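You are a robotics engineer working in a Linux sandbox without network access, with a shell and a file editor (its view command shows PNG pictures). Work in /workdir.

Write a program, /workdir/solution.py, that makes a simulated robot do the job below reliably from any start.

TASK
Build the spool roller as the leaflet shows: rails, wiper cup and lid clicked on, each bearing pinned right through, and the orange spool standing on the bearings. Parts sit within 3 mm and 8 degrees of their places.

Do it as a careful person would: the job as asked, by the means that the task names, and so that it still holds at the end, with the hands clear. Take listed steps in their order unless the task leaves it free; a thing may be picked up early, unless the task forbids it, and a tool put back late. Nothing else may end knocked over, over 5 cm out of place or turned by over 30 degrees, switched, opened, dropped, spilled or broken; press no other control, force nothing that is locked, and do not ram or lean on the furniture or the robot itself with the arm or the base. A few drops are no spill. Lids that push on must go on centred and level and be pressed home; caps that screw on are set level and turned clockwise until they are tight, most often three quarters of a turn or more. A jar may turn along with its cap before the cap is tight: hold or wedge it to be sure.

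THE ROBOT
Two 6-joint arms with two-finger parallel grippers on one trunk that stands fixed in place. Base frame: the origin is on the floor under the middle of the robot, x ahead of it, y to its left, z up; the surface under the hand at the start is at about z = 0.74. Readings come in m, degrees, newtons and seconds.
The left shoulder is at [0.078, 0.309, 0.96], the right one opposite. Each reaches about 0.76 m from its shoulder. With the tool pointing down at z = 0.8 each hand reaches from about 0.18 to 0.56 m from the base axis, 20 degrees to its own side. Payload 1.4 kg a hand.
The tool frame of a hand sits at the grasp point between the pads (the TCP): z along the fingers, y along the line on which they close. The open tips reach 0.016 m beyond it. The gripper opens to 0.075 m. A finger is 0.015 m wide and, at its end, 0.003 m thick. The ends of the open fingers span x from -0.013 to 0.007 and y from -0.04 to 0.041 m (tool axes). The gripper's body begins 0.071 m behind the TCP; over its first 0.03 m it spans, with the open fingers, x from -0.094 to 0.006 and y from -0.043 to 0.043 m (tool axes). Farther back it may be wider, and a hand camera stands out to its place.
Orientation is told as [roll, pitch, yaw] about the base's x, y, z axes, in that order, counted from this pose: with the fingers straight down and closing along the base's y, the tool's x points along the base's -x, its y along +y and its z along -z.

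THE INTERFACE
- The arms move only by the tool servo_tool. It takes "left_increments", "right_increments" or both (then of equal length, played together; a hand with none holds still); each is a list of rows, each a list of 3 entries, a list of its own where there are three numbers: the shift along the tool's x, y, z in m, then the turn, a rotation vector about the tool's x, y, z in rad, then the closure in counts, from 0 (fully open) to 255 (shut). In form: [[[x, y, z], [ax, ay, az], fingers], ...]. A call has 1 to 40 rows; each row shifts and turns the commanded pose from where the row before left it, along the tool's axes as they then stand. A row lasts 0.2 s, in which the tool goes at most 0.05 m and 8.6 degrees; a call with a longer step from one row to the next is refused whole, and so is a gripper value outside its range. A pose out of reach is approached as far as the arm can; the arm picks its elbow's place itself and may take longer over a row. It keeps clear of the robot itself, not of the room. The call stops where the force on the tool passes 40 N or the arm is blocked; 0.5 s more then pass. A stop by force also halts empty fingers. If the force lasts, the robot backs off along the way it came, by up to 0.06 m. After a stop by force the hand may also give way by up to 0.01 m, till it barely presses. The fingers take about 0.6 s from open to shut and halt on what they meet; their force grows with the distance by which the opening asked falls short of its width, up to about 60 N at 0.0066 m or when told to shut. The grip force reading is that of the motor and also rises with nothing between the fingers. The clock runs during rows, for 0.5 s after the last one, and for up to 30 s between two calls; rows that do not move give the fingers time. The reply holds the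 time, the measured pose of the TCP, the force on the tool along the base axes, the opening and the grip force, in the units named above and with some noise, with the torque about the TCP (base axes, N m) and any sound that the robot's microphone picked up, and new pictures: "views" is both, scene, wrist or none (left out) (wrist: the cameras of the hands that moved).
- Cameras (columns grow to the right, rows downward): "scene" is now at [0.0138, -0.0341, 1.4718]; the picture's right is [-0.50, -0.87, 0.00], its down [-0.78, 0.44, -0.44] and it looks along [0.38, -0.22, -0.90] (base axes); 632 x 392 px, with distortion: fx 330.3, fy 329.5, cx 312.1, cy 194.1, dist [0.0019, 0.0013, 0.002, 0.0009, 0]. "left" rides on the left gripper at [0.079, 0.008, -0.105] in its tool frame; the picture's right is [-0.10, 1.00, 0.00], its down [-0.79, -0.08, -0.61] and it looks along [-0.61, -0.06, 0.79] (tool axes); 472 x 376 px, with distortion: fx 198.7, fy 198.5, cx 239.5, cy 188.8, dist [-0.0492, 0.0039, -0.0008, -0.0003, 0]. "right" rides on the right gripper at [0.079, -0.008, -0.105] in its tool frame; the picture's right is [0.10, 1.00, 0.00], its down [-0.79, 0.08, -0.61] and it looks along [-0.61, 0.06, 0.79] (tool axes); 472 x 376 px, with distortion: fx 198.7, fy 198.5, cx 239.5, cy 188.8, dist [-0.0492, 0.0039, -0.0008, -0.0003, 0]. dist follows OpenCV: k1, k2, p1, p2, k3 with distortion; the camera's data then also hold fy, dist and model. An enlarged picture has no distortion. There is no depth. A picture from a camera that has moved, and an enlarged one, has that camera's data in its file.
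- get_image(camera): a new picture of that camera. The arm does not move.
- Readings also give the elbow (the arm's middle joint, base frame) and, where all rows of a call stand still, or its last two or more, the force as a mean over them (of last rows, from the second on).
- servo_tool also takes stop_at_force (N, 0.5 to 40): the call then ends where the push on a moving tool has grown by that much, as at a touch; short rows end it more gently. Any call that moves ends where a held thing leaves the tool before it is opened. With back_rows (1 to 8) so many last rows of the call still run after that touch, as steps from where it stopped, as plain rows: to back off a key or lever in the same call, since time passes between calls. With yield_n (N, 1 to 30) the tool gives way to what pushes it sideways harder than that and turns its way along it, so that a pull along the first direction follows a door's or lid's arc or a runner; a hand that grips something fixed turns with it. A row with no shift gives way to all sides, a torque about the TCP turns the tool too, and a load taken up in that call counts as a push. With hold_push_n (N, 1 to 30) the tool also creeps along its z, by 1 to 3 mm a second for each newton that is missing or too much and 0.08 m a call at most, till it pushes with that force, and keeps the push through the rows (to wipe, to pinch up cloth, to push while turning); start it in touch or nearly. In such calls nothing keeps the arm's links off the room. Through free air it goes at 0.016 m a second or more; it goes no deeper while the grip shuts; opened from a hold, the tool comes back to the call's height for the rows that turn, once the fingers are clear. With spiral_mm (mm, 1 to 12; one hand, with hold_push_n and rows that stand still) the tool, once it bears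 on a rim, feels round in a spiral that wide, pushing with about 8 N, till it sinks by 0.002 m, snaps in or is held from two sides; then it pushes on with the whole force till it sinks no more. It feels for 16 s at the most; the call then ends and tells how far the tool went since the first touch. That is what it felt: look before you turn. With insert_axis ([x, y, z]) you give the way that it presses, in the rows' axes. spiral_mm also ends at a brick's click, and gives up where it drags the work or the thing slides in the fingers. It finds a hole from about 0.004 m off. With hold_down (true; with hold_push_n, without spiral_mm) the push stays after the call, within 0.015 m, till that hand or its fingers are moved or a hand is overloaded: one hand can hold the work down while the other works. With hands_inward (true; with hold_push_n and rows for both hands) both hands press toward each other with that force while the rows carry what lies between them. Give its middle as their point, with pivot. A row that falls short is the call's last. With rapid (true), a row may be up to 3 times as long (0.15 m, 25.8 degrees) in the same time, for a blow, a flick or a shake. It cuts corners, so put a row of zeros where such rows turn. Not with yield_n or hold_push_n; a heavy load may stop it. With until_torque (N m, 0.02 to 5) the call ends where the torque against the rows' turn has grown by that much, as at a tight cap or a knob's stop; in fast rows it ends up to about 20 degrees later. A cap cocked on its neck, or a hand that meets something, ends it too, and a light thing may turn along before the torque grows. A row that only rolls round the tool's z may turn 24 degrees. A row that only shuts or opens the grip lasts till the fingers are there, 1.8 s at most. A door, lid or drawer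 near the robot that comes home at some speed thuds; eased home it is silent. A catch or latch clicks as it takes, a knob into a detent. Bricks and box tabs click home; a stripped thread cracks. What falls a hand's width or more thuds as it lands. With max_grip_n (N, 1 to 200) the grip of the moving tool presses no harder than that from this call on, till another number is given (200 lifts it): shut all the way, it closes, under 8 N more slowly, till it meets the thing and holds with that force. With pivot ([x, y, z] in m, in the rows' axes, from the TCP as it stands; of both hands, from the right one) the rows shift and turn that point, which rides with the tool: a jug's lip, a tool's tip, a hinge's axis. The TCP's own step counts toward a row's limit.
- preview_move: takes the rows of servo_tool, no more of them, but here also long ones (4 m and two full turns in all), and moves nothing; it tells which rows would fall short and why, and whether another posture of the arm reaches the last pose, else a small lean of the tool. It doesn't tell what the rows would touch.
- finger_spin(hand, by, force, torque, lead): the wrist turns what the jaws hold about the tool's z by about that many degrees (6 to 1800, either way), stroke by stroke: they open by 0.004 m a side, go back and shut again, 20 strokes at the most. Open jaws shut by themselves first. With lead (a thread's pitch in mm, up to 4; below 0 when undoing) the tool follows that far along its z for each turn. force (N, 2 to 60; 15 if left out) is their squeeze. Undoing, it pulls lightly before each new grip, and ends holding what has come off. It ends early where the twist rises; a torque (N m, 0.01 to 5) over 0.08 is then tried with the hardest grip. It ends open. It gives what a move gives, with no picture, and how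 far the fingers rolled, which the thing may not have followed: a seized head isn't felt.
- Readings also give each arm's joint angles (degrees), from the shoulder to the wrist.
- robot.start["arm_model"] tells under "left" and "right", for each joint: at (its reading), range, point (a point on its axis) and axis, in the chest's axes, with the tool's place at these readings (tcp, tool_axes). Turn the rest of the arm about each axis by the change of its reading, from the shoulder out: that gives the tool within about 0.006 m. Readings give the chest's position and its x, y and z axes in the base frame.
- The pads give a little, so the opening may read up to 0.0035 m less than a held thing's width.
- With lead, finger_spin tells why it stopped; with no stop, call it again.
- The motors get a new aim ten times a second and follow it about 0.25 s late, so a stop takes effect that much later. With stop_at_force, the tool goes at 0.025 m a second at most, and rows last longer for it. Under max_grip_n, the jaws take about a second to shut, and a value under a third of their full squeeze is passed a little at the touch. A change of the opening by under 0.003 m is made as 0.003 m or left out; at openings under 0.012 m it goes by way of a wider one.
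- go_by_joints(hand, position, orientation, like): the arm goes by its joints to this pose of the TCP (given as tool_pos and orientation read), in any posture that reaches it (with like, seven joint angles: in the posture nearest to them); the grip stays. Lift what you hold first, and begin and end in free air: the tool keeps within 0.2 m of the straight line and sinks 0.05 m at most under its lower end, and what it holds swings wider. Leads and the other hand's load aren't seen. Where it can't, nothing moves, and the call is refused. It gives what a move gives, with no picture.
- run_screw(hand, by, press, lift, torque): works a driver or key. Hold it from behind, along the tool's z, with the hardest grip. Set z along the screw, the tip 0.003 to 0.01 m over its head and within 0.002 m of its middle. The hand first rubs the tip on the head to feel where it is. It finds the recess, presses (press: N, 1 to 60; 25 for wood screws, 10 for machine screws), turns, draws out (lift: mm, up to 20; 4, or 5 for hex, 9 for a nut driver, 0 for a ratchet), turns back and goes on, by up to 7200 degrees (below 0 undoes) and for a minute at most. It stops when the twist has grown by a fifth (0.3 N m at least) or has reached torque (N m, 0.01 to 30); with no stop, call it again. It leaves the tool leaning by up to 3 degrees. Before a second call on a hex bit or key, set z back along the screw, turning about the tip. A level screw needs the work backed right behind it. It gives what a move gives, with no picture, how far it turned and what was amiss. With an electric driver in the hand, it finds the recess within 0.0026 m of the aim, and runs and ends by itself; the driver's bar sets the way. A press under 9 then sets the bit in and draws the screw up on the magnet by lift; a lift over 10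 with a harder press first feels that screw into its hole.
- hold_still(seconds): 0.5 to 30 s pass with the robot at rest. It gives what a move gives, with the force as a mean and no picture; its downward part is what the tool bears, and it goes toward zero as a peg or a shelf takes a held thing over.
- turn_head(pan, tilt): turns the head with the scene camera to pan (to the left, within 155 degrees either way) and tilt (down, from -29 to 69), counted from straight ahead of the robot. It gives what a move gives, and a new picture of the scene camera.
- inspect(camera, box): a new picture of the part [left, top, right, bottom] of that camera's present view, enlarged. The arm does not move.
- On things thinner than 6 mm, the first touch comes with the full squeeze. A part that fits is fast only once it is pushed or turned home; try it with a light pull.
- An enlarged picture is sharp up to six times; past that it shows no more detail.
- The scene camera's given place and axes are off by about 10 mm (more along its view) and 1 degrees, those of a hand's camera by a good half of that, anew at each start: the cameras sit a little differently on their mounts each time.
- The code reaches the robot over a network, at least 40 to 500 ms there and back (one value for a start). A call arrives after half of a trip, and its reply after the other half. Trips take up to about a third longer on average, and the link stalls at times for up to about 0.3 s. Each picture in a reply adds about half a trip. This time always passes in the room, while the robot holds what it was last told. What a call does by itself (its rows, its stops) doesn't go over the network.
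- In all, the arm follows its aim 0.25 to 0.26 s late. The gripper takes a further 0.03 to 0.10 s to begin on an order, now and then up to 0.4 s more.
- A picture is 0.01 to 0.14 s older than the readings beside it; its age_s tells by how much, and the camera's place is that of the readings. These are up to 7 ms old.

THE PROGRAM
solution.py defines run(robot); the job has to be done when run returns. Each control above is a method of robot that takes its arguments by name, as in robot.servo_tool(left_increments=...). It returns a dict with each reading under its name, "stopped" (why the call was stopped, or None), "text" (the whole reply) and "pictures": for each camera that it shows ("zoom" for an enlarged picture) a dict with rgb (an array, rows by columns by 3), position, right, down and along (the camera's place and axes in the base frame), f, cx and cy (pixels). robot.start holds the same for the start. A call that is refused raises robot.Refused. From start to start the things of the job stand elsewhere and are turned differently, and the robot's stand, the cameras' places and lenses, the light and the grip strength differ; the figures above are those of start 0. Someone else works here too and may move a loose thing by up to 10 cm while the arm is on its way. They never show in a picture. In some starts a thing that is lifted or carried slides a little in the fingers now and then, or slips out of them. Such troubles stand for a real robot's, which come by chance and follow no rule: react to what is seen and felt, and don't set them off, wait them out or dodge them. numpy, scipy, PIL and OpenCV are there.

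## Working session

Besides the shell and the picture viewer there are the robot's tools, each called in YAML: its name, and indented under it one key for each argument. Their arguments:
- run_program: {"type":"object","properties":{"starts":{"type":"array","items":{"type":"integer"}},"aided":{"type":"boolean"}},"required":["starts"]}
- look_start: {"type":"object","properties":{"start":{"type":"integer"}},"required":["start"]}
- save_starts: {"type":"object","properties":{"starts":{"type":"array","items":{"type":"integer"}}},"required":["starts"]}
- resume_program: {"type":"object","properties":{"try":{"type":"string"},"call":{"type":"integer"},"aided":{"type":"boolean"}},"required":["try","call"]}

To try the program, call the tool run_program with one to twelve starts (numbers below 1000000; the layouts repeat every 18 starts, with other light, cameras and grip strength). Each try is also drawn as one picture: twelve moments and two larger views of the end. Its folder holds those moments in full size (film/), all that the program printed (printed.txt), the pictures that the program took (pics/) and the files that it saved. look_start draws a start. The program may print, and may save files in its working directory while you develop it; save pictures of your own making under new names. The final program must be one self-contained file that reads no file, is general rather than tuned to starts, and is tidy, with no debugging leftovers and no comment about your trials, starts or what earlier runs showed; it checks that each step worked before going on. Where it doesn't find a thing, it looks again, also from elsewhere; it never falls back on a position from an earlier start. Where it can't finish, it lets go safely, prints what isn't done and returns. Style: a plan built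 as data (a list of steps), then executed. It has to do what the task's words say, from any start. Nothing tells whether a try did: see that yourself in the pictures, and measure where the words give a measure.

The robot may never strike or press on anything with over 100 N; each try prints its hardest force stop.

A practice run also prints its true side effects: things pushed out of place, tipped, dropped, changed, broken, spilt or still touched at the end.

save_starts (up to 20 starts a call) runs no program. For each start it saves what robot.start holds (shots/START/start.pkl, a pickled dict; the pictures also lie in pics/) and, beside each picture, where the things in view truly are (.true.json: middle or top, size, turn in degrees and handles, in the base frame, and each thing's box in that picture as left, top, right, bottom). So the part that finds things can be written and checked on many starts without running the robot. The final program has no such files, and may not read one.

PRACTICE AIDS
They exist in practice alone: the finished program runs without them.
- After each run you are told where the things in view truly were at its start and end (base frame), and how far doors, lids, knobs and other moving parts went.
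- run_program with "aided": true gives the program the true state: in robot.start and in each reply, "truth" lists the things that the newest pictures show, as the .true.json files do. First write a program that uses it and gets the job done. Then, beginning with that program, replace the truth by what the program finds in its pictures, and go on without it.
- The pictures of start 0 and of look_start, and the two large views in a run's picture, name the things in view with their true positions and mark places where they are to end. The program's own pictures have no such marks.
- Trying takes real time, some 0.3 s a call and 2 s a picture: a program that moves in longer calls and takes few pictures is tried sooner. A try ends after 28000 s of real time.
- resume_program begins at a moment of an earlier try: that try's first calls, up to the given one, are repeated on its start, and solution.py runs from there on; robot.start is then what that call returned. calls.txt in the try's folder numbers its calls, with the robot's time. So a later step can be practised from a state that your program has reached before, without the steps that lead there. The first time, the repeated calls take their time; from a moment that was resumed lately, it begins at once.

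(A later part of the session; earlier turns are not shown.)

run_program:
  starts: [354,355,356,357,358,359,360,361,362,363,364,365]
  aided: true

```text
start 354: the program ran to its end; ended at 1404 s after 898 calls; force stops 0; side effects: sr lid on the floor; picture: runs/040_start354/film.png
truly, at the start (base frame, m): ball bearing middle [0.385, 0.14, 0.758], turned 0.0 degrees; white axle pin middle [0.403, 0.211, 0.759], turned 0.0 degrees; ball bearing middle [0.449, 0.14, 0.758], turned 0.0 degrees; white axle pin middle [0.451, 0.211, 0.759], turned 180.0 degrees; ball bearing middle [0.513, 0.14, 0.758], turned 0.0 degrees; white axle pin middle [0.499, 0.211, 0.759], turned 180.0 degrees; ball bearing middle [0.577, 0.14, 0.758], turned 0.0 degrees; white axle pin middle [0.547, 0.211, 0.759], turned 0.0 degrees; yellow felt plug middle [0.371, 0.259, 0.753], turned 57.0 degrees; orange filament spool middle [0.495, -0.25, 0.816], turned -85.0 degrees; blue rail middle [0.441, -0.091, 0.758], turned -88.0 degrees; blue rail middle [0.39, -0.144, 0.758], turned -88.0 degrees; green wiper cup middle [0.293, 0.038, 0.754], turned -118.0 degrees; green wiper lid middle [0.318, -0.073, 0.752], turned 99.0 degrees; roller base middle [0.482, -0.01, 0.75], turned -90.0 degrees; blue whistle middle [0.407, 0.463, 0.748], turned -10.0 degrees
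truly, at the end (base frame, m): ball bearing middle [0.546, 0.01, 0.778], turned 0.0 degrees; white axle pin middle [0.547, 0.016, 0.779], turned -179.0 degrees; ball bearing middle [0.463, 0.01, 0.778], turned 0.0 degrees; white axle pin middle [0.463, 0.015, 0.779], turned -180.0 degrees; ball bearing middle [0.547, -0.03, 0.778], turned 0.0 degrees; white axle pin middle [0.547, -0.035, 0.779], turned -180.0 degrees; ball bearing middle [0.463, -0.03, 0.778], turned 3.0 degrees; white axle pin middle [0.463, -0.036, 0.779], turned -180.0 degrees; yellow felt plug middle [0.41, -0.01, 0.777], turned 24.0 degrees; orange filament spool middle [0.495, -0.25, 0.816], turned -85.0 degrees; blue rail middle [0.505, -0.031, 0.77], turned -90.0 degrees; blue rail middle [0.505, 0.01, 0.77], turned -90.0 degrees; green wiper cup middle [0.411, -0.01, 0.766], turned -179.0 degrees; green wiper lid middle [-2.985, 0.475, 0.015], turned 160.0 degrees; blue whistle middle [0.407, 0.463, 0.748], turned -10.0 degrees; white toy box right lid wing middle [0.387, 0.657, 0.741], turned to 0.0 degrees (shut 90.0, open 0.0)
truly, parts that move: white toy box right lid wing turns from 90 (shut) to 0 (open) degrees: 0 at the start, 0 to 0 on the way, 0 at the end
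felt plug: the plug has left the fingers
wiper lid: the lid has left the fingers
wiper lid: no lid is to be seen
wiper lid: no lid is to be seen
wiper lid: no lid is to be seen
wiper lid: no lid is to be seen
Not done: wiper lid, spool

start 355: the program ran to its end; ended at 1661 s after 974 calls; force stops 0; side effects: none; picture: runs/040_start355/film.png
truly, at the start (base frame, m): ball bearing middle [0.435, 0.19, 0.758], turned 0.0 degrees; white axle pin middle [0.453, 0.26, 0.759], turned 0.0 degrees; ball bearing middle [0.499, 0.19, 0.758], turned 0.0 degrees; white axle pin middle [0.501, 0.26, 0.759], turned 180.0 degrees; ball bearing middle [0.563, 0.19, 0.758], turned 0.0 degrees; white axle pin middle [0.549, 0.26, 0.759], turned 180.0 degrees; ball bearing middle [0.627, 0.19, 0.758], turned 0.0 degrees; white axle pin middle [0.597, 0.26, 0.759], turned 0.0 degrees; yellow felt plug middle [0.461, 0.396, 0.753], turned 1.0 degrees; orange filament spool middle [0.545, -0.2, 0.816], turned -85.0 degrees; blue rail middle [0.501, -0.031, 0.758], turned -91.0 degrees; blue rail middle [0.527, -0.113, 0.758], turned -100.0 degrees; green wiper cup middle [0.405, 0.141, 0.754], turned -118.0 degrees; green wiper lid middle [0.422, -0.106, 0.752], turned -61.0 degrees; roller base middle [0.532, 0.04, 0.75], turned -90.0 degrees; blue whistle middle [0.457, 0.513, 0.748], turned -10.0 degrees
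truly, at the end (base frame, m): ball bearing middle [0.597, 0.061, 0.778], turned 0.0 degrees; white axle pin middle [0.597, 0.065, 0.779], turned -180.0 degrees; ball bearing middle [0.513, 0.06, 0.778], turned 1.0 degrees; white axle pin middle [0.513, 0.065, 0.779], turned -179.0 degrees; ball bearing middle [0.597, 0.02, 0.778], turned 178.0 degrees; white axle pin middle [0.513, 0.014, 0.779], turned -180.0 degrees; ball bearing middle [0.513, 0.02, 0.778], turned 3.0 degrees; white axle pin middle [0.597, 0.014, 0.779], turned 180.0 degrees; yellow felt plug middle [0.464, 0.036, 0.787], turned 5.0 degrees; orange filament spool middle [0.571, -0.291, 0.774], turned 108.0 degrees; blue rail middle [0.555, 0.06, 0.77], turned -90.0 degrees; blue rail middle [0.555, 0.019, 0.77], turned -90.0 degrees; green wiper cup middle [0.461, 0.039, 0.766], turned -90.0 degrees; green wiper lid middle [0.422, -0.106, 0.752], turned -61.0 degrees; blue whistle middle [0.457, 0.513, 0.748], turned -10.0 degrees; white toy box right lid wing middle [0.438, 0.707, 0.741], turned to 0.0 degrees (shut 90.0, open 0.0)
truly, parts that move: white toy box right lid wing turns from 90 (shut) to 0 (open) degrees: 0 at the start, 0 to 0 on the way, 0 at the end
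near left bearing: the bearing has left the fingers
near right bearing: the bearing has left the fingers
near right bearing: the bearing is not where it was
wiper cup: the cup has left the fingers
felt plug: the plug has left the fingers
felt plug: the plug is not where it was
felt plug: the plug is not where it was
felt plug: the plug is not on its seat
felt plug: the plug is not on its seat
Not done: felt plug, wiper lid, spool

start 356: the program ran to its end; ended at 721 s after 438 calls; force stops 0; side effects: none; picture: runs/040_start356/film.png
truly, at the start (base frame, m): ball bearing middle [0.335, 0.19, 0.758], turned 0.0 degrees; white axle pin middle [0.353, 0.26, 0.759], turned 0.0 degrees; ball bearing middle [0.399, 0.19, 0.758], turned 0.0 degrees; white axle pin middle [0.401, 0.26, 0.759], turned 180.0 degrees; ball bearing middle [0.463, 0.19, 0.758], turned 0.0 degrees; white axle pin middle [0.449, 0.26, 0.759], turned 180.0 degrees; ball bearing middle [0.527, 0.19, 0.758], turned 0.0 degrees; white axle pin middle [0.497, 0.26, 0.759], turned 0.0 degrees; yellow felt plug middle [0.333, 0.131, 0.753], turned 61.0 degrees; orange filament spool middle [0.445, -0.2, 0.816], turned -85.0 degrees; blue rail middle [0.45, -0.033, 0.758], turned -84.0 degrees; blue rail middle [0.444, -0.102, 0.758], turned -99.0 degrees; green wiper cup middle [0.279, 0.158, 0.754], turned 68.0 degrees; green wiper lid middle [0.325, -0.082, 0.752], turned -90.0 degrees; roller base middle [0.432, 0.04, 0.75], turned -90.0 degrees; blue whistle middle [0.357, 0.513, 0.748], turned -10.0 degrees
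truly, at the end (base frame, m): ball bearing middle [0.335, 0.19, 0.758], turned 0.0 degrees; white axle pin middle [0.353, 0.26, 0.759], turned 0.0 degrees; ball bearing middle [0.399, 0.19, 0.758], turned 0.0 degrees; white axle pin middle [0.401, 0.26, 0.759], turned 180.0 degrees; ball bearing middle [0.463, 0.19, 0.758], turned 0.0 degrees; white axle pin middle [0.449, 0.26, 0.759], turned 180.0 degrees; ball bearing middle [0.527, 0.19, 0.758], turned 0.0 degrees; white axle pin middle [0.497, 0.26, 0.759], turned 0.0 degrees; yellow felt plug middle [0.333, 0.131, 0.753], turned 61.0 degrees; orange filament spool middle [0.411, -0.304, 0.762], turned 63.0 degrees; blue rail middle [0.455, 0.06, 0.77], turned -90.0 degrees; blue rail middle [0.455, 0.019, 0.77], turned -90.0 degrees; green wiper cup middle [0.279, 0.158, 0.754], turned 68.0 degrees; green wiper lid middle [0.325, -0.082, 0.752], turned -90.0 degrees; blue whistle middle [0.357, 0.513, 0.748], turned -10.0 degrees; yellow boat middle [0.467, 0.52, 0.75], turned 8.0 degrees
right rail: the rail has left the fingers
far left bearing: the bearing is not where it was
far left bearing: the bearing is not where it was
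far left bearing: the bearing is not where it was
far left bearing: the fingers did not get the bearing
far left bearing: the bearing is not where it was
Not done: far left bearing, near left bearing, far right bearing, near right bearing, far left pin, near left pin, far right pin, near right pin, wiper cup, felt plug, wiper lid, spool

start 357: the program ran to its end; ended at 3653 s after 2368 calls; force stops 0; side effects: none; picture: runs/040_start357/film.png
truly, at the start (base frame, m): ball bearing middle [0.385, 0.14, 0.758], turned 0.0 degrees; white axle pin middle [0.403, 0.21, 0.759], turned 0.0 degrees; ball bearing middle [0.449, 0.14, 0.758], turned 0.0 degrees; white axle pin middle [0.451, 0.21, 0.759], turned 180.0 degrees; ball bearing middle [0.513, 0.14, 0.758], turned 0.0 degrees; white axle pin middle [0.499, 0.21, 0.759], turned 180.0 degrees; ball bearing middle [0.577, 0.14, 0.758], turned 0.0 degrees; white axle pin middle [0.547, 0.21, 0.759], turned 0.0 degrees; yellow felt plug middle [0.35, -0.038, 0.753], turned -177.0 degrees; orange filament spool middle [0.495, -0.25, 0.816], turned -85.0 degrees; blue rail middle [0.401, -0.094, 0.758], turned -104.0 degrees; blue rail middle [0.489, -0.171, 0.758], turned -86.0 degrees; green wiper cup middle [0.396, 0.078, 0.754], turned 50.0 degrees; green wiper lid middle [0.334, 0.064, 0.752], turned 39.0 degrees; roller base middle [0.482, -0.01, 0.75], turned -90.0 degrees; blue whistle middle [0.407, 0.463, 0.748], turned -10.0 degrees
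truly, at the end (base frame, m): ball bearing middle [0.547, 0.009, 0.778], turned -1.0 degrees; white axle pin middle [0.464, -0.036, 0.779], turned -179.0 degrees; ball bearing middle [0.463, 0.011, 0.778], turned -1.0 degrees; white axle pin middle [0.547, 0.015, 0.779], turned 179.0 degrees; ball bearing middle [0.547, -0.03, 0.778], turned 1.0 degrees; white axle pin middle [0.463, 0.016, 0.779], turned 179.0 degrees; ball bearing middle [0.464, -0.032, 0.778], turned -180.0 degrees; white axle pin middle [0.547, -0.035, 0.779], turned -179.0 degrees; yellow felt plug middle [0.412, -0.011, 0.777], turned -167.0 degrees; orange filament spool middle [0.528, -0.348, 0.774], turned 110.0 degrees; blue rail middle [0.505, 0.01, 0.77], turned -91.0 degrees; blue rail middle [0.505, -0.031, 0.77], turned -90.0 degrees; green wiper cup middle [0.411, -0.01, 0.766], turned 90.0 degrees; green wiper lid middle [0.352, 0.064, 0.752], turned -9.0 degrees; blue whistle middle [0.407, 0.463, 0.748], turned -10.0 degrees; white toy box right lid wing middle [0.388, 0.657, 0.741], turned to 0.0 degrees (shut 90.0, open 0.0)
truly, parts that move: white toy box right lid wing turns from 90 (shut) to 0 (open) degrees: 0 at the start, 0 to 0 on the way, 0 at the end
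far left bearing: the bearing has left the fingers
far left pin: the pin has left the fingers
wiper cup: the cup has left the fingers
wiper lid: the lid has left the fingers
wiper lid: the lid is not where it was
Not done: wiper lid, spool

start 358: the program ran to its end; ended at 1737 s after 948 calls; force stops 0; side effects: none; picture: runs/040_start358/film.png
truly, at the start (base frame, m): ball bearing middle [0.335, 0.19, 0.758], turned 0.0 degrees; white axle pin middle [0.353, 0.26, 0.759], turned 0.0 degrees; ball bearing middle [0.399, 0.19, 0.758], turned 0.0 degrees; white axle pin middle [0.401, 0.26, 0.759], turned 180.0 degrees; ball bearing middle [0.463, 0.19, 0.758], turned 0.0 degrees; white axle pin middle [0.449, 0.26, 0.759], turned 180.0 degrees; ball bearing middle [0.527, 0.19, 0.758], turned 0.0 degrees; white axle pin middle [0.497, 0.26, 0.759], turned 0.0 degrees; yellow felt plug middle [0.306, 0.094, 0.753], turned 27.0 degrees; orange filament spool middle [0.445, -0.2, 0.816], turned -85.0 degrees; blue rail middle [0.382, -0.043, 0.758], turned -93.0 degrees; blue rail middle [0.435, -0.105, 0.758], turned -97.0 degrees; green wiper cup middle [0.277, 0.042, 0.754], turned -122.0 degrees; green wiper lid middle [0.304, -0.089, 0.752], turned 88.0 degrees; blue whistle middle [0.357, 0.513, 0.748], turned -10.0 degrees; roller base middle [0.432, 0.04, 0.75], turned -90.0 degrees
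truly, at the end (base frame, m): ball bearing middle [0.413, 0.059, 0.778], turned 0.0 degrees; white axle pin middle [0.497, 0.065, 0.779], turned -180.0 degrees; ball bearing middle [0.497, 0.06, 0.778], turned 0.0 degrees; white axle pin middle [0.413, 0.014, 0.779], turned -180.0 degrees; ball bearing middle [0.497, 0.02, 0.778], turned 0.0 degrees; white axle pin middle [0.413, 0.065, 0.779], turned -180.0 degrees; ball bearing middle [0.413, 0.019, 0.778], turned 3.0 degrees; white axle pin middle [0.497, 0.014, 0.779], turned -180.0 degrees; yellow felt plug middle [0.385, 0.045, 0.761], turned -160.0 degrees; orange filament spool middle [0.445, -0.2, 0.816], turned -85.0 degrees; blue rail middle [0.455, 0.06, 0.77], turned -90.0 degrees; blue rail middle [0.455, 0.019, 0.77], turned -90.0 degrees; green wiper cup middle [0.361, 0.039, 0.766], turned -90.0 degrees; green wiper lid middle [0.304, -0.089, 0.752], turned 88.0 degrees; blue whistle middle [0.357, 0.513, 0.748], turned -10.0 degrees; yellow boat middle [0.467, 0.52, 0.75], turned 8.0 degrees
truly, parts that move: white toy box lid flap turns from 90 (shut) to 0 (open) degrees: 0 at the start, 0 to 0 on the way, 0 at the end
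far right pin: the pin has left the fingers
near right pin: the pin has left the fingers
felt plug: the plug has left the fingers
felt plug: the plug is not where it was
felt plug: no plug is to be seen
felt plug: no plug is to be seen
felt plug: no plug is to be seen
Not done: felt plug, wiper lid, spool

start 359: the program ran to its end; ended at 1594 s after 922 calls; force stops 0; side effects: none; picture: runs/040_start359/film.png
truly, at the start (base frame, m): ball bearing middle [0.385, 0.14, 0.758], turned 0.0 degrees; white axle pin middle [0.403, 0.21, 0.759], turned 0.0 degrees; ball bearing middle [0.449, 0.14, 0.758], turned 0.0 degrees; white axle pin middle [0.451, 0.21, 0.759], turned 180.0 degrees; ball bearing middle [0.513, 0.14, 0.758], turned 0.0 degrees; white axle pin middle [0.499, 0.21, 0.759], turned 180.0 degrees; ball bearing middle [0.577, 0.14, 0.758], turned 0.0 degrees; white axle pin middle [0.547, 0.21, 0.759], turned 0.0 degrees; yellow felt plug middle [0.614, -0.025, 0.753], turned -84.0 degrees; orange filament spool middle [0.495, -0.25, 0.816], turned -85.0 degrees; blue rail middle [0.462, -0.09, 0.758], turned -89.0 degrees; blue rail middle [0.533, -0.167, 0.758], turned -69.0 degrees; green wiper cup middle [0.415, 0.085, 0.754], turned 33.0 degrees; green wiper lid middle [0.316, 0.058, 0.752], turned 136.0 degrees; roller base middle [0.482, -0.01, 0.75], turned -90.0 degrees; blue whistle middle [0.407, 0.463, 0.748], turned -10.0 degrees
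truly, at the end (base frame, m): ball bearing middle [0.547, 0.009, 0.778], turned 0.0 degrees; white axle pin middle [0.547, 0.015, 0.779], turned 180.0 degrees; ball bearing middle [0.463, 0.01, 0.778], turned -1.0 degrees; white axle pin middle [0.463, 0.015, 0.779], turned 180.0 degrees; ball bearing middle [0.547, -0.031, 0.778], turned 179.0 degrees; white axle pin middle [0.463, -0.036, 0.779], turned 179.0 degrees; ball bearing middle [0.462, -0.031, 0.778], turned 0.0 degrees; white axle pin middle [0.547, -0.037, 0.779], turned 179.0 degrees; orange filament spool middle [0.505, -0.009, 0.852], turned 179.0 degrees; blue rail middle [0.505, 0.01, 0.77], turned -90.0 degrees; blue rail middle [0.505, -0.031, 0.77], turned -91.0 degrees; green wiper cup middle [0.411, -0.01, 0.766], turned 0.0 degrees; green wiper lid middle [0.411, -0.01, 0.786], turned 135.0 degrees; blue whistle middle [0.407, 0.463, 0.748], turned -10.0 degrees; white toy box right lid wing middle [0.388, 0.657, 0.741], turned to 0.0 degrees (shut 90.0, open 0.0); yellow boat middle [0.517, 0.47, 0.75], turned 8.0 degrees
truly, parts that move: white toy box right lid wing turns from 90 (shut) to 0 (open) degrees: 0 at the start, 0 to 0 on the way, 0 at the end
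far right pin: the pin has left the fingers
near right pin: the pin is not where it was
near right pin: the pin is not where it was
wiper lid: the lid has left the fingers
spool: the spool has left the fingers
The spool roller is built.

start 360: the program ran to its end; ended at 777 s after 520 calls; force stops 0; side effects: none; picture: runs/040_start360/film.png
truly, at the start (base frame, m): ball bearing middle [0.385, 0.04, 0.758], turned 0.0 degrees; white axle pin middle [0.403, 0.11, 0.759], turned 0.0 degrees; ball bearing middle [0.449, 0.04, 0.758], turned 0.0 degrees; white axle pin middle [0.451, 0.11, 0.759], turned 180.0 degrees; ball bearing middle [0.513, 0.04, 0.758], turned 0.0 degrees; white axle pin middle [0.499, 0.11, 0.759], turned 180.0 degrees; ball bearing middle [0.577, 0.04, 0.758], turned 0.0 degrees; white axle pin middle [0.547, 0.11, 0.759], turned 0.0 degrees; yellow felt plug middle [0.287, 0.056, 0.753], turned 147.0 degrees; orange filament spool middle [0.495, -0.35, 0.816], turned -85.0 degrees; blue rail middle [0.417, -0.205, 0.758], turned -95.0 degrees; blue rail middle [0.486, -0.28, 0.758], turned -68.0 degrees; green wiper cup middle [0.329, -0.106, 0.754], turned -105.0 degrees; green wiper lid middle [0.303, -0.193, 0.752], turned -178.0 degrees; roller base middle [0.482, -0.11, 0.75], turned -90.0 degrees; blue whistle middle [0.407, 0.363, 0.748], turned -10.0 degrees
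truly, at the end (base frame, m): ball bearing middle [0.547, -0.089, 0.778], turned 0.0 degrees; white axle pin middle [0.518, -0.025, 0.747], turned -155.0 degrees; ball bearing middle [0.463, -0.09, 0.778], turned -3.0 degrees; white axle pin middle [0.547, -0.085, 0.779], turned 180.0 degrees; ball bearing middle [0.547, -0.131, 0.778], turned 179.0 degrees; white axle pin middle [0.463, -0.085, 0.779], turned 180.0 degrees; ball bearing middle [0.464, -0.131, 0.778], turned 179.0 degrees; white axle pin middle [0.547, -0.136, 0.779], turned 180.0 degrees; yellow felt plug middle [0.287, 0.056, 0.753], turned 147.0 degrees; orange filament spool middle [0.495, -0.35, 0.816], turned -85.0 degrees; blue rail middle [0.505, -0.09, 0.77], turned -90.0 degrees; blue rail middle [0.505, -0.131, 0.77], turned -90.0 degrees; green wiper cup middle [0.329, -0.106, 0.754], turned -105.0 degrees; green wiper lid middle [0.303, -0.193, 0.752], turned -178.0 degrees; blue whistle middle [0.407, 0.363, 0.748], turned -10.0 degrees; white toy box right lid wing middle [0.388, 0.557, 0.741], turned to 0.0 degrees (shut 90.0, open 0.0)
truly, parts that move: white toy box lid flap turns from 90 (shut) to 0 (open) degrees: 0 at the start, 0 to 0 on the way, 0 at the end; white toy box right lid wing turns from 90 (shut) to 0 (open) degrees: 0 at the start, 0 to 0 on the way, 0 at the end
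near left bearing: the bearing has left the fingers
far left pin: the pin has left the fingers
far right pin: the hand has no room
near right pin: the hand has no room
near right pin: the hand has no room
near right pin: the hand has no room
near right pin: the hand has no room
near right pin: the hand has no room
Not done: near right pin, wiper cup, felt plug, wiper lid, spool

start 361: the program ran to its end; ended at 659 s after 419 calls; force stops 0; side effects: none; picture: runs/040_start361/film.png
truly, at the start (base frame, m): ball bearing middle [0.385, 0.09, 0.758], turned 0.0 degrees; white axle pin middle [0.403, 0.16, 0.759], turned 0.0 degrees; ball bearing middle [0.449, 0.09, 0.758], turned 0.0 degrees; white axle pin middle [0.451, 0.16, 0.759], turned 180.0 degrees; ball bearing middle [0.513, 0.09, 0.758], turned 0.0 degrees; white axle pin middle [0.499, 0.16, 0.759], turned 180.0 degrees; ball bearing middle [0.577, 0.09, 0.758], turned 0.0 degrees; white axle pin middle [0.547, 0.16, 0.759], turned 0.0 degrees; yellow felt plug middle [0.31, -0.06, 0.753], turned 156.0 degrees; orange filament spool middle [0.495, -0.3, 0.816], turned -85.0 degrees; blue rail middle [0.437, -0.138, 0.758], turned -89.0 degrees; blue rail middle [0.523, -0.222, 0.758], turned -119.0 degrees; green wiper cup middle [0.306, 0.064, 0.754], turned -14.0 degrees; green wiper lid middle [0.292, -0.133, 0.752], turned -29.0 degrees; blue whistle middle [0.407, 0.413, 0.748], turned -10.0 degrees; white toy box right lid wing middle [0.388, 0.607, 0.741], turned to 0.0 degrees (shut 90.0, open 0.0)
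truly, at the end (base frame, m): ball bearing middle [0.547, -0.04, 0.778], turned 0.0 degrees; white axle pin middle [0.403, 0.16, 0.759], turned 0.0 degrees; ball bearing middle [0.462, -0.039, 0.778], turned 0.0 degrees; white axle pin middle [0.451, 0.16, 0.759], turned 180.0 degrees; ball bearing middle [0.547, -0.081, 0.778], turned 1.0 degrees; white axle pin middle [0.499, 0.16, 0.759], turned 180.0 degrees; ball bearing middle [0.459, -0.055, 0.767], turned -180.0 degrees; white axle pin middle [0.547, 0.16, 0.759], turned 0.0 degrees; yellow felt plug middle [0.31, -0.06, 0.753], turned 156.0 degrees; orange filament spool middle [0.495, -0.3, 0.816], turned -85.0 degrees; blue rail middle [0.505, -0.04, 0.77], turned -90.0 degrees; blue rail middle [0.505, -0.081, 0.77], turned -89.0 degrees; green wiper cup middle [0.306, 0.064, 0.754], turned -14.0 degrees; green wiper lid middle [0.292, -0.133, 0.752], turned -29.0 degrees; blue whistle middle [0.407, 0.413, 0.748], turned -10.0 degrees; white toy box right lid wing middle [0.388, 0.607, 0.741], turned to 0.0 degrees (shut 90.0, open 0.0)
truly, parts that move: white toy box right lid wing turns from 90 (shut) to 0 (open) degrees: 0 at the start, 0 to 0 on the way, 0 at the end; white toy box lid flap turns from 90 (shut) to 0 (open) degrees: 0 at the start, 0 to 0 on the way, 0 at the end
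near right bearing: the bearing has left the fingers
near right bearing: the fingers did not get the bearing
near right bearing: no bearing can be reached
near right bearing: no bearing can be reached
near right bearing: the bearing is not where it was
Not done: near right bearing, far left pin, near left pin, far right pin, near right pin, wiper cup, felt plug, wiper lid, spool

start 362: the program ran to its end; ended at 1265 s after 851 calls; force stops 0; side effects: none; picture: runs/040_start362/film.png
truly, at the start (base frame, m): ball bearing middle [0.435, 0.09, 0.758], turned 0.0 degrees; white axle pin middle [0.453, 0.16, 0.759], turned 0.0 degrees; ball bearing middle [0.499, 0.09, 0.758], turned 0.0 degrees; white axle pin middle [0.501, 0.16, 0.759], turned 180.0 degrees; ball bearing middle [0.563, 0.09, 0.758], turned 0.0 degrees; white axle pin middle [0.549, 0.16, 0.759], turned 180.0 degrees; ball bearing middle [0.627, 0.09, 0.758], turned 0.0 degrees; white axle pin middle [0.597, 0.16, 0.759], turned 0.0 degrees; yellow felt plug middle [0.621, 0.031, 0.753], turned 33.0 degrees; orange filament spool middle [0.545, -0.3, 0.816], turned -85.0 degrees; blue rail middle [0.454, -0.135, 0.758], turned -99.0 degrees; blue rail middle [0.578, -0.233, 0.758], turned -98.0 degrees; green wiper cup middle [0.38, -0.031, 0.754], turned -29.0 degrees; green wiper lid middle [0.348, -0.174, 0.752], turned 180.0 degrees; roller base middle [0.532, -0.06, 0.75], turned -90.0 degrees; blue whistle middle [0.457, 0.413, 0.748], turned -10.0 degrees
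truly, at the end (base frame, m): ball bearing middle [0.598, -0.04, 0.778], turned 0.0 degrees; white axle pin middle [0.597, -0.035, 0.779], turned -180.0 degrees; ball bearing middle [0.513, -0.039, 0.778], turned -1.0 degrees; white axle pin middle [0.513, -0.034, 0.779], turned 180.0 degrees; ball bearing middle [0.597, -0.08, 0.778], turned 0.0 degrees; white axle pin middle [0.597, -0.085, 0.779], turned -180.0 degrees; ball bearing middle [0.512, -0.081, 0.778], turned 179.0 degrees; white axle pin middle [0.513, -0.086, 0.779], turned -180.0 degrees; yellow felt plug middle [0.461, -0.059, 0.777], turned 15.0 degrees; orange filament spool middle [0.555, -0.06, 0.852], turned 0.0 degrees; blue rail middle [0.555, -0.04, 0.77], turned -90.0 degrees; blue rail middle [0.555, -0.081, 0.77], turned -90.0 degrees; green wiper cup middle [0.461, -0.06, 0.766], turned -1.0 degrees; green wiper lid middle [0.461, -0.06, 0.786], turned -173.0 degrees; blue whistle middle [0.457, 0.413, 0.748], turned -10.0 degrees; white toy box right lid wing middle [0.438, 0.607, 0.741], turned to 0.0 degrees (shut 90.0, open 0.0)
truly, parts that move: white toy box right lid wing turns from 90 (shut) to 0 (open) degrees: 0 at the start, 0 to 0 on the way, 0 at the end
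left rail: the rail has left the fingers
near left bearing: the bearing has left the fingers
felt plug: the plug has left the fingers
wiper lid: the lid has left the fingers
The spool roller is built.

start 363: the program ran to its end; ended at 1216 s after 736 calls; force stops 0; side effects: none; picture: runs/040_start363/film.png
truly, at the start (base frame, m): ball bearing middle [0.435, 0.09, 0.758], turned 0.0 degrees; white axle pin middle [0.453, 0.16, 0.759], turned 0.0 degrees; ball bearing middle [0.499, 0.09, 0.758], turned 0.0 degrees; white axle pin middle [0.501, 0.16, 0.759], turned 180.0 degrees; ball bearing middle [0.563, 0.09, 0.758], turned 0.0 degrees; white axle pin middle [0.549, 0.16, 0.759], turned 180.0 degrees; ball bearing middle [0.627, 0.09, 0.758], turned 0.0 degrees; white axle pin middle [0.597, 0.16, 0.759], turned 0.0 degrees; yellow felt plug middle [0.369, -0.111, 0.753], turned 140.0 degrees; orange filament spool middle [0.545, -0.3, 0.816], turned -85.0 degrees; blue rail middle [0.488, -0.133, 0.758], turned -96.0 degrees; blue rail middle [0.465, -0.209, 0.758], turned -110.0 degrees; green wiper cup middle [0.339, 0.054, 0.754], turned 82.0 degrees; green wiper lid middle [0.427, 0.007, 0.752], turned 1.0 degrees; roller base middle [0.532, -0.06, 0.75], turned -90.0 degrees; blue whistle middle [0.457, 0.413, 0.748], turned -10.0 degrees
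truly, at the end (base frame, m): ball bearing middle [0.597, -0.039, 0.778], turned -12.0 degrees; white axle pin middle [0.597, -0.035, 0.779], turned 180.0 degrees; ball bearing middle [0.513, -0.04, 0.778], turned 0.0 degrees; white axle pin middle [0.513, -0.034, 0.779], turned 180.0 degrees; ball bearing middle [0.597, -0.08, 0.778], turned -180.0 degrees; white axle pin middle [0.595, -0.109, 0.753], turned -152.0 degrees; ball bearing middle [0.512, -0.08, 0.778], turned 0.0 degrees; white axle pin middle [0.597, -0.085, 0.779], turned 180.0 degrees; yellow felt plug middle [0.369, -0.111, 0.753], turned 140.0 degrees; orange filament spool middle [0.547, -0.365, 0.777], turned 90.0 degrees; blue rail middle [0.555, -0.039, 0.77], turned -90.0 degrees; blue rail middle [0.555, -0.08, 0.77], turned -90.0 degrees; green wiper cup middle [0.339, 0.054, 0.754], turned 82.0 degrees; green wiper lid middle [0.427, 0.007, 0.752], turned 1.0 degrees; blue whistle middle [0.457, 0.413, 0.748], turned -10.0 degrees; white toy box right lid wing middle [0.438, 0.607, 0.741], turned to 0.0 degrees (shut 90.0, open 0.0)
truly, parts that move: white toy box right lid wing turns from 90 (shut) to 0 (open) degrees: 0 at the start, 0 to 0 on the way, 0 at the end
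far right pin: the pin has left the fingers
near right pin: the pin is not where it was
near right pin: no pin is to be seen
near right pin: the pin is not where it was
near right pin: no pin is to be seen
near right pin: no pin is to be seen
Not done: near right pin, wiper cup, felt plug, wiper lid, spool

start 364: the program ran to its end; ended at 1474 s after 974 calls; force stops 0; side effects: none; picture: runs/040_start364/film.png
truly, at the start (base frame, m): ball bearing middle [0.435, 0.19, 0.758], turned 0.0 degrees; white axle pin middle [0.453, 0.26, 0.759], turned 0.0 degrees; ball bearing middle [0.499, 0.19, 0.758], turned 0.0 degrees; white axle pin middle [0.501, 0.26, 0.759], turned 180.0 degrees; ball bearing middle [0.563, 0.19, 0.758], turned 0.0 degrees; white axle pin middle [0.549, 0.26, 0.759], turned 180.0 degrees; ball bearing middle [0.627, 0.19, 0.758], turned 0.0 degrees; white axle pin middle [0.597, 0.26, 0.759], turned 0.0 degrees; yellow felt plug middle [0.378, 0.146, 0.753], turned -63.0 degrees; orange filament spool middle [0.545, -0.2, 0.816], turned -85.0 degrees; blue rail middle [0.55, -0.042, 0.758], turned -73.0 degrees; blue rail middle [0.497, -0.131, 0.758], turned -76.0 degrees; green wiper cup middle [0.392, 0.244, 0.754], turned -120.0 degrees; green wiper lid middle [0.384, -0.008, 0.752], turned -90.0 degrees; blue whistle middle [0.457, 0.513, 0.748], turned -10.0 degrees; roller base middle [0.532, 0.04, 0.75], turned -90.0 degrees
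truly, at the end (base frame, m): ball bearing middle [0.597, 0.061, 0.778], turned 1.0 degrees; white axle pin middle [0.597, 0.066, 0.779], turned -179.0 degrees; ball bearing middle [0.513, 0.06, 0.778], turned -4.0 degrees; white axle pin middle [0.513, 0.065, 0.779], turned -180.0 degrees; ball bearing middle [0.597, 0.02, 0.778], turned 1.0 degrees; white axle pin middle [0.597, 0.015, 0.779], turned -179.0 degrees; ball bearing middle [0.513, 0.019, 0.779], turned 87.0 degrees; yellow felt plug middle [0.461, 0.04, 0.777], turned -65.0 degrees; orange filament spool middle [0.518, -0.07, 0.764], turned -87.0 degrees; blue rail middle [0.555, 0.06, 0.77], turned -89.0 degrees; blue rail middle [0.555, 0.019, 0.77], turned -89.0 degrees; green wiper cup middle [0.461, 0.04, 0.766], turned -180.0 degrees; green wiper lid middle [0.461, 0.04, 0.786], turned -75.0 degrees; blue whistle middle [0.457, 0.513, 0.748], turned -10.0 degrees; yellow boat middle [0.567, 0.52, 0.75], turned 8.0 degrees; white toy box right lid wing middle [0.438, 0.707, 0.741], turned to 0.0 degrees (shut 90.0, open 0.0)
truly, parts that move: white toy box right lid wing turns from 90 (shut) to 0 (open) degrees: 0 at the start, 0 to 0 on the way, 0 at the end
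wiper lid: the lid has left the fingers
spool: the spool has left the fingers
spool: no spool is to be seen
spool: no spool is to be seen
spool: no spool is to be seen
spool: no spool is to be seen
Not done: spool

start 365: the program ran to its end; ended at 581 s after 354 calls; force stops 0; side effects: none; picture: runs/040_start365/film.png
truly, at the start (base frame, m): ball bearing middle [0.285, 0.14, 0.758], turned 0.0 degrees; white axle pin middle [0.303, 0.21, 0.759], turned 0.0 degrees; ball bearing middle [0.349, 0.14, 0.758], turned 0.0 degrees; white axle pin middle [0.351, 0.21, 0.759], turned 180.0 degrees; ball bearing middle [0.413, 0.14, 0.758], turned 0.0 degrees; white axle pin middle [0.399, 0.21, 0.759], turned 180.0 degrees; ball bearing middle [0.477, 0.14, 0.758], turned 0.0 degrees; white axle pin middle [0.447, 0.21, 0.759], turned 0.0 degrees; yellow felt plug middle [0.442, 0.271, 0.753], turned -69.0 degrees; orange filament spool middle [0.395, -0.25, 0.816], turned -85.0 degrees; blue rail middle [0.375, -0.108, 0.758], turned -97.0 degrees; blue rail middle [0.287, -0.175, 0.758], turned -107.0 degrees; green wiper cup middle [0.232, 0.207, 0.754], turned 17.0 degrees; green wiper lid middle [0.195, -0.059, 0.752], turned -1.0 degrees; roller base middle [0.382, -0.01, 0.75], turned -90.0 degrees; blue whistle middle [0.307, 0.463, 0.748], turned -10.0 degrees
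truly, at the end (base frame, m): ball bearing middle [0.283, 0.13, 0.757], turned 167.0 degrees; white axle pin middle [0.303, 0.21, 0.759], turned 0.0 degrees; ball bearing middle [0.362, 0.011, 0.778], turned 180.0 degrees; white axle pin middle [0.351, 0.21, 0.759], turned 180.0 degrees; ball bearing middle [0.446, 0.01, 0.778], turned -1.0 degrees; white axle pin middle [0.399, 0.21, 0.759], turned 180.0 degrees; ball bearing middle [0.446, -0.031, 0.778], turned 0.0 degrees; white axle pin middle [0.447, 0.21, 0.759], turned 0.0 degrees; yellow felt plug middle [0.442, 0.271, 0.753], turned -69.0 degrees; orange filament spool middle [0.395, -0.25, 0.816], turned -85.0 degrees; blue rail middle [0.405, 0.01, 0.77], turned -90.0 degrees; blue rail middle [0.405, -0.031, 0.77], turned -90.0 degrees; green wiper cup middle [0.232, 0.207, 0.754], turned 17.0 degrees; green wiper lid middle [0.195, -0.059, 0.752], turned -1.0 degrees; blue whistle middle [0.307, 0.463, 0.748], turned -10.0 degrees; yellow boat middle [0.417, 0.47, 0.75], turned 8.0 degrees
far right bearing: the bearing has left the fingers
far right bearing: a straight move leaves the arm's reach
near right bearing: the hand has no room
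near right bearing: the hand has no room
near right bearing: the hand has no room
near right bearing: the hand has no room
near right bearing: the hand has no room
Not done: near right bearing, far left pin, near left pin, far right pin, near right pin, wiper cup, felt plug, wiper lid, spool
```

```bash
cd /workdir; for s in 355 356 357 363; do echo "#### $s"; grep -nE "^==|DROP|TROUBLE|found spool|stray look|held up|!!|TRUTH" runs/040_start$s/log.txt | grep -v "heard: .*snap" | cut -c1-190 | awk '{a[NR]=$0} END{for(i=1;i<=NR;i++) print a[i]}' | grep -vE "^[0-9]+:== " | head -48; done
```

```text
#### 355
1:DROPS {'near left bearing': np.str_('travel'), 'near right bearing': np.str_('mouth'), 'wiper cup': np.str_('travel'), 'felt plug': np.str_('standoff'), 'wiper lid': np.str_('travel'), 'sp
109:  found spool [ 549.73 -210.12  815.96] 0.78 z [-0. -1. -0.]
351:DROP near left bearing travel 7/13 from [-23.16  80.78  81.66] t 250.2
353:TROUBLE near left bearing the bearing has left the fingers
358:TRUTH ball bearing [60.28 30.79 38.04] yaw 0.0 tilt 90
359:TRUTH ball bearing [-27.72  90.79  15.04] yaw -1.0 tilt 90
360:TRUTH ball bearing [ 25.28 160.79  18.04] yaw 0.0 tilt 90
361:TRUTH ball bearing [ 89.28 160.79  18.04] yaw 0.0 tilt 90
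439:  found spool [ 549.76 -210.1   815.96] 0.79 z [-0. -1. -0.]
584:DROP near right bearing mouth from [-21.75 -19.79  60.87] t 397.1
586:TROUBLE near right bearing the bearing has left the fingers
591:TRUTH ball bearing [60.32 30.62 38.04] yaw 0.0 tilt 90
592:TRUTH ball bearing [-23.68  30.62  38.04] yaw 0.0 tilt 90
593:TRUTH ball bearing [ 58.32 -11.38  38.04] yaw 180.0 tilt 90
594:TRUTH ball bearing [-24.68 -10.38  38.04] yaw 178.0 tilt 90
680:  found spool [ 549.76 -210.11  815.96] 0.78 z [-0. -1. -0.]
737:TROUBLE near right bearing the bearing is not where it was
742:TRUTH ball bearing [60.39 30.63 38.04] yaw 0.0 tilt 90
743:TRUTH ball bearing [-23.61  30.63  38.04] yaw 0.0 tilt 90
744:TRUTH ball bearing [ 58.39 -11.37  38.04] yaw 180.0 tilt 90
745:TRUTH ball bearing [-24.61 -10.37  38.04] yaw 178.0 tilt 90
823:  found spool [ 549.77 -210.12  815.98] 0.79 z [-0. -1. -0.]
1304:DROP wiper cup travel 4/17 from [-125.84   94.2    57.8 ] t 987.4
1306:TROUBLE wiper cup the cup has left the fingers
1311:TRUTH green wiper cup [-132.77   86.85   14.04] yaw -122.0 tilt 0
1345:  found spool [ 549.73 -210.11  815.97] 0.79 z [-0. -1. -0.]
1443:DROP felt plug standoff from [-69.84   0.64  70.61] t 1117.0
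1445:TROUBLE felt plug the plug has left the fingers
1450:TRUTH yellow felt plug [-75.76   5.94  48.04] yaw -29.0 tilt 45
1462:  found spool [ 549.76 -210.13  815.96] 0.78 z [-0. -1. -0.]
1501:TROUBLE felt plug the plug is not where it was
1506:TRUTH yellow felt plug [-75.8    5.86  48.04] yaw -29.0 tilt 45
1518:  found spool [ 550.27 -210.56  815.99] 0.79 z [-0.01 -1.   -0.01]
1557:TROUBLE felt plug the plug is not where it was
1562:TRUTH yellow felt plug [-75.77   5.83  48.04] yaw -29.0 tilt 45
1673:TRUTH yellow felt plug [-75.83   5.99  48.04] yaw -29.0 tilt 45
1823:  stray look plug score 0.59 match 0.00 [-72.42  -5.07  51.04] [-0.72  0.57  0.39]
1830:  stray look plug score 0.58 match 0.92 [-72.07  -4.24  50.17] [-0.07 -0.56  0.83]
1837:  stray look plug score 0.47 match 0.68 [-71.14  -3.15  47.28] [ 0.19 -0.73  0.66]
1971:TROUBLE felt plug the plug is not on its seat
1976:TRUTH yellow felt plug [-73.83   6.99  47.03] yaw 5.0 tilt 41
2114:TROUBLE felt plug the plug is not on its seat
#### 356
1:DROPS {'right rail': np.str_('travel'), 'far left bearing': np.str_('travel'), 'far right bearing': np.str_('standoff'), 'wiper lid': np.str_('mouth'), 'spool': np.str_('lift')}
95:  found spool [ 437.67 -187.94  815.95] 0.78 z [ 0. -1. -0.]
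237:DROP right rail travel 13/18 from [ 22.25 -52.71  55.97] t 167.9
239:TROUBLE right rail the rail has left the fingers
244:TRUTH blue rail [29.8   8.52 30.04] yaw -90.0 tilt 0
245:TRUTH blue rail [ 29.8  -68.48  18.04] yaw -89.0 tilt 0
447:TROUBLE far left bearing the bearing is not where it was
452:TRUTH ball bearing [-90.26 138.53  18.04] yaw 0.0 tilt 90
453:TRUTH ball bearing [-26.26 138.53  18.04] yaw 0.0 tilt 90
454:TRUTH ball bearing [ 37.74 138.53  18.04] yaw 0.0 tilt 90
455:TRUTH ball bearing [101.74 138.53  18.04] yaw 0.0 tilt 90
604:TROUBLE far left bearing the bearing is not where it was
609:TRUTH ball bearing [-90.2  138.43  18.04] yaw 0.0 tilt 90
610:TRUTH ball bearing [-26.2  138.43  18.04] yaw 0.0 tilt 90
611:TRUTH ball bearing [ 37.8  138.43  18.04] yaw 0.0 tilt 90
612:TRUTH ball bearing [101.8  138.43  18.04] yaw 0.0 tilt 90
764:TROUBLE far left bearing the bearing is not where it was
769:TRUTH ball bearing [-90.24 138.39  18.04] yaw 0.0 tilt 90
770:TRUTH ball bearing [-26.24 138.39  18.04] yaw 0.0 tilt 90
771:TRUTH ball bearing [ 37.76 138.39  18.04] yaw 0.0 tilt 90
772:TRUTH ball bearing [101.76 138.39  18.04] yaw 0.0 tilt 90
951:TROUBLE far left bearing the fingers did not get the bearing
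956:TRUTH ball bearing [-90.24 138.37  18.04] yaw 0.0 tilt 90
957:TRUTH ball bearing [-26.24 138.37  18.04] yaw 0.0 tilt 90
958:TRUTH ball bearing [ 37.76 138.37  18.04] yaw 0.0 tilt 90
959:TRUTH ball bearing [101.76 138.37  18.04] yaw 0.0 tilt 90
1121:TROUBLE far left bearing the bearing is not where it was
#### 357
1:DROPS {'far left bearing': np.str_('standoff'), 'far left pin': np.str_('standoff'), 'wiper cup': np.str_('travel'), 'wiper lid': np.str_('travel'), 'spool': np.str_('travel')}
103:  found spool [ 494.34 -253.05  815.96] 0.78 z [-0. -1. -0.]
307:DROP far left bearing standoff from [63.46 21.19 81.1 ] t 219.7
309:TROUBLE far left bearing the bearing has left the fingers
314:TRUTH ball bearing [65.83 24.78 38.04] yaw 0.0 tilt 90
315:TRUTH ball bearing [-33.17 153.78  18.04] yaw 0.0 tilt 90
316:TRUTH ball bearing [ 30.83 153.78  18.04] yaw 0.0 tilt 90
317:TRUTH ball bearing [ 94.83 153.78  18.04] yaw 0.0 tilt 90
387:  found spool [ 494.4  -253.03  815.98] 0.79 z [-0. -1. -0.]
651:DROP far left pin standoff from [65.31 59.08 48.96] t 442.7
653:TROUBLE far left pin the pin has left the fingers
658:TRUTH white axle pin [66.81 59.67  7.05] yaw -157.0 tilt 81
659:TRUTH white axle pin [-31.19 223.67  19.05] yaw 180.0 tilt 90
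660:TRUTH white axle pin [ 16.81 223.67  19.05] yaw 180.0 tilt 90
661:TRUTH white axle pin [ 64.81 223.67  19.05] yaw 0.0 tilt 90
705:  found spool [ 494.36 -252.99  815.97] 0.79 z [-0. -1. -0.]
791:   !! 520.8 None ['heard: pop']
984:   !! 682.4 None ['heard: pop']
1139:DROP wiper cup travel 12/26 from [-63.11  72.78  75.56] t 855.3
1141:TROUBLE wiper cup the cup has left the fingers
1146:TRUTH green wiper cup [-61.39  88.47  14.04] yaw 66.0 tilt 0
1180:  found spool [ 494.27 -253.    815.98] 0.79 z [-0. -1. -0.]
1319:TRUTH yellow felt plug [-151.41  -88.28   13.04] yaw -165.0 tilt 180
1473:DROP wiper lid travel 11/16 from [-79.79   8.88 115.51] t 1161.0
1475:TROUBLE wiper lid the lid has left the fingers
1480:TRUTH green wiper lid [-97.21  73.73  12.04] yaw 0.0 tilt 180
1481:TRUTH white toy box right lid wing [-94.21 670.73   1.04] yaw None tilt None
1587:TRUTH green wiper lid [-124.31   83.52   12.04] yaw 82.0 tilt 180
1588:TRUTH white toy box right lid wing [-94.31 670.52   1.04] yaw None tilt None
1696:TRUTH green wiper lid [-128.26   80.56   12.04] yaw -156.0 tilt 180
1697:TRUTH white toy box right lid wing [-94.26 670.56   1.04] yaw None tilt None
1804:TRUTH green wiper lid [-122.3    79.53   12.04] yaw -45.0 tilt 180
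1805:TRUTH white toy box right lid wing [-94.3  670.53   1.04] yaw None tilt None
1911:TRUTH green wiper lid [-123.27   83.56   12.04] yaw 33.0 tilt 180
1912:TRUTH white toy box right lid wing [-94.27 670.56   1.04] yaw None tilt None
2019:TRUTH green wiper lid [-126.31   82.53   12.04] yaw 119.0 tilt 180
2020:TRUTH white toy box right lid wing [-94.31 670.53   1.04] yaw None tilt None
2092:TRUTH green wiper lid [-126.31   82.53   12.04] yaw 119.0 tilt 180
2093:TRUTH white toy box right lid wing [-94.31 670.53   1.04] yaw None tilt None
2202:TRUTH green wiper lid [-114.25  102.55   15.04] yaw 129.0 tilt 90
2203:TRUTH white toy box right lid wing [-94.25 670.55   1.04] yaw None tilt None
2308:TRUTH green wiper lid [-128.34  101.51   12.04] yaw 97.0 tilt 180
2309:TRUTH white toy box right lid wing [-94.34 670.51   1.04] yaw None tilt None
2415:TRUTH green wiper lid [-126.31   82.53   12.04] yaw -174.0 tilt 180
2416:TRUTH white toy box right lid wing [-94.31 670.53   1.04] yaw None tilt None
2521:TRUTH green wiper lid [-127.26   77.52   12.04] yaw -69.0 tilt 180
2522:TRUTH white toy box right lid wing [-94.26 670.52   1.04] yaw None tilt None
2630:TRUTH green wiper lid [-125.28   80.54   12.04] yaw 52.0 tilt 180
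#### 363
1:DROPS {'far right pin': np.str_('mouth'), 'wiper cup': np.str_('travel'), 'wiper lid': np.str_('standoff'), 'spool': np.str_('standoff')}
103:  found spool [ 535.87 -293.31  815.96] 0.79 z [-0. -1. -0.]
699:DROP far right pin mouth from [ 63.65 -51.39  35.48] t 544.0
701:TROUBLE far right pin the pin has left the fingers
706:TRUTH white axle pin [73.26 18.92 39.03] yaw 180.0 tilt 90
707:TRUTH white axle pin [-10.74  18.92  39.03] yaw 180.0 tilt 90
708:TRUTH white axle pin [ 70.26 -55.08  13.03] yaw -155.0 tilt 109
709:TRUTH white axle pin [ 73.26 212.92  19.03] yaw 0.0 tilt 90
952:TROUBLE near right pin the pin is not where it was
957:TRUTH white axle pin [73.21 18.62 39.03] yaw 180.0 tilt 90
958:TRUTH white axle pin [-10.79  19.62  39.03] yaw 180.0 tilt 90
959:TRUTH white axle pin [ 71.21 -55.38  13.03] yaw -152.0 tilt 109
960:TRUTH white axle pin [ 73.21 -31.38  39.03] yaw 180.0 tilt 90
1110:TRUTH white axle pin [73.15 18.53 39.03] yaw 180.0 tilt 90
1111:TRUTH white axle pin [-10.85  19.53  39.03] yaw 180.0 tilt 90
1112:TRUTH white axle pin [ 71.15 -55.47  13.03] yaw -152.0 tilt 109
1113:TRUTH white axle pin [ 73.15 -31.47  39.03] yaw 180.0 tilt 90
1264:  stray look pin score 0.54 match 0.39 [ 64.7  -52.85   8.75] [ 0.61  0.57 -0.55]
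1271:  stray look pin score 0.45 match 0.43 [ 61.54 -50.27  14.38] [-0.19  0.82  0.55]
1278:  stray look pin score 0.41 match 0.48 [ 63.73 -57.06   8.69] [ 0.63  0.34 -0.69]
1285:  stray look pin score 0.36 match 0.28 [ 41.14 -45.29  43.  ] [-0.09  0.96  0.27]
1292:  stray look pin score 0.33 match 0.43 [ 58.46 -53.7   20.98] [ 0.3  -0.74 -0.6 ]
1293:TROUBLE near right pin no pin is to be seen
1298:TRUTH white axle pin [73.15 18.53 39.03] yaw 180.0 tilt 90
1299:TRUTH white axle pin [-10.85  19.53  39.03] yaw 180.0 tilt 90
1300:TRUTH white axle pin [ 71.15 -55.47  13.03] yaw -152.0 tilt 109
1301:TRUTH white axle pin [ 73.15 -31.47  39.03] yaw 180.0 tilt 90
1431:TROUBLE near right pin the pin is not where it was
1436:TRUTH white axle pin [73.21 18.49 39.03] yaw 180.0 tilt 90
1437:TRUTH white axle pin [-10.79  19.49  39.03] yaw 180.0 tilt 90
1438:TRUTH white axle pin [ 71.21 -55.51  13.03] yaw -152.0 tilt 109
1439:TRUTH white axle pin [ 73.21 -31.51  39.03] yaw 180.0 tilt 90
1585:TRUTH white axle pin [73.15 18.54 39.03] yaw 180.0 tilt 90
1586:TRUTH white axle pin [-10.85  19.54  39.03] yaw 180.0 tilt 90
1587:TRUTH white axle pin [ 71.15 -55.46  13.03] yaw -152.0 tilt 109
1588:TRUTH white axle pin [ 73.15 -31.46  39.03] yaw 180.0 tilt 90
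1739:  stray look pin score 0.55 match 0.35 [ 64.57 -52.49   9.31] [ 0.59  0.6  -0.54]
1746:  stray look pin score 0.41 match 0.37 [ 61.44 -58.29  10.65] [ 0.61  0.22 -0.76]
1753:  stray look pin score 0.41 match 0.43 [ 57.37 -57.47  16.77] [-0.44  0.47  0.77]
1760:  stray look pin score 0.39 match 0.29 [ 40.54 -45.15  43.26] [-0.06  0.96  0.29]
1767:  stray look pin score 0.36 match 0.48 [ 58.55 -53.64  21.11] [ 0.29 -0.75 -0.6 ]
1768:TROUBLE near right pin no pin is to be seen
1773:TRUTH white axle pin [73.15 18.54 39.03] yaw 180.0 tilt 90
1774:TRUTH white axle pin [-10.85  19.54  39.03] yaw 180.0 tilt 90
1775:TRUTH white axle pin [ 71.15 -55.46  13.03] yaw -152.0 tilt 109
1776:TRUTH white axle pin [ 73.15 -31.46  39.03] yaw 180.0 tilt 90
1928:TRUTH white axle pin [73.14 18.53 39.03] yaw 180.0 tilt 90
1929:TRUTH white axle pin [-10.86  19.53  39.03] yaw 180.0 tilt 90
```

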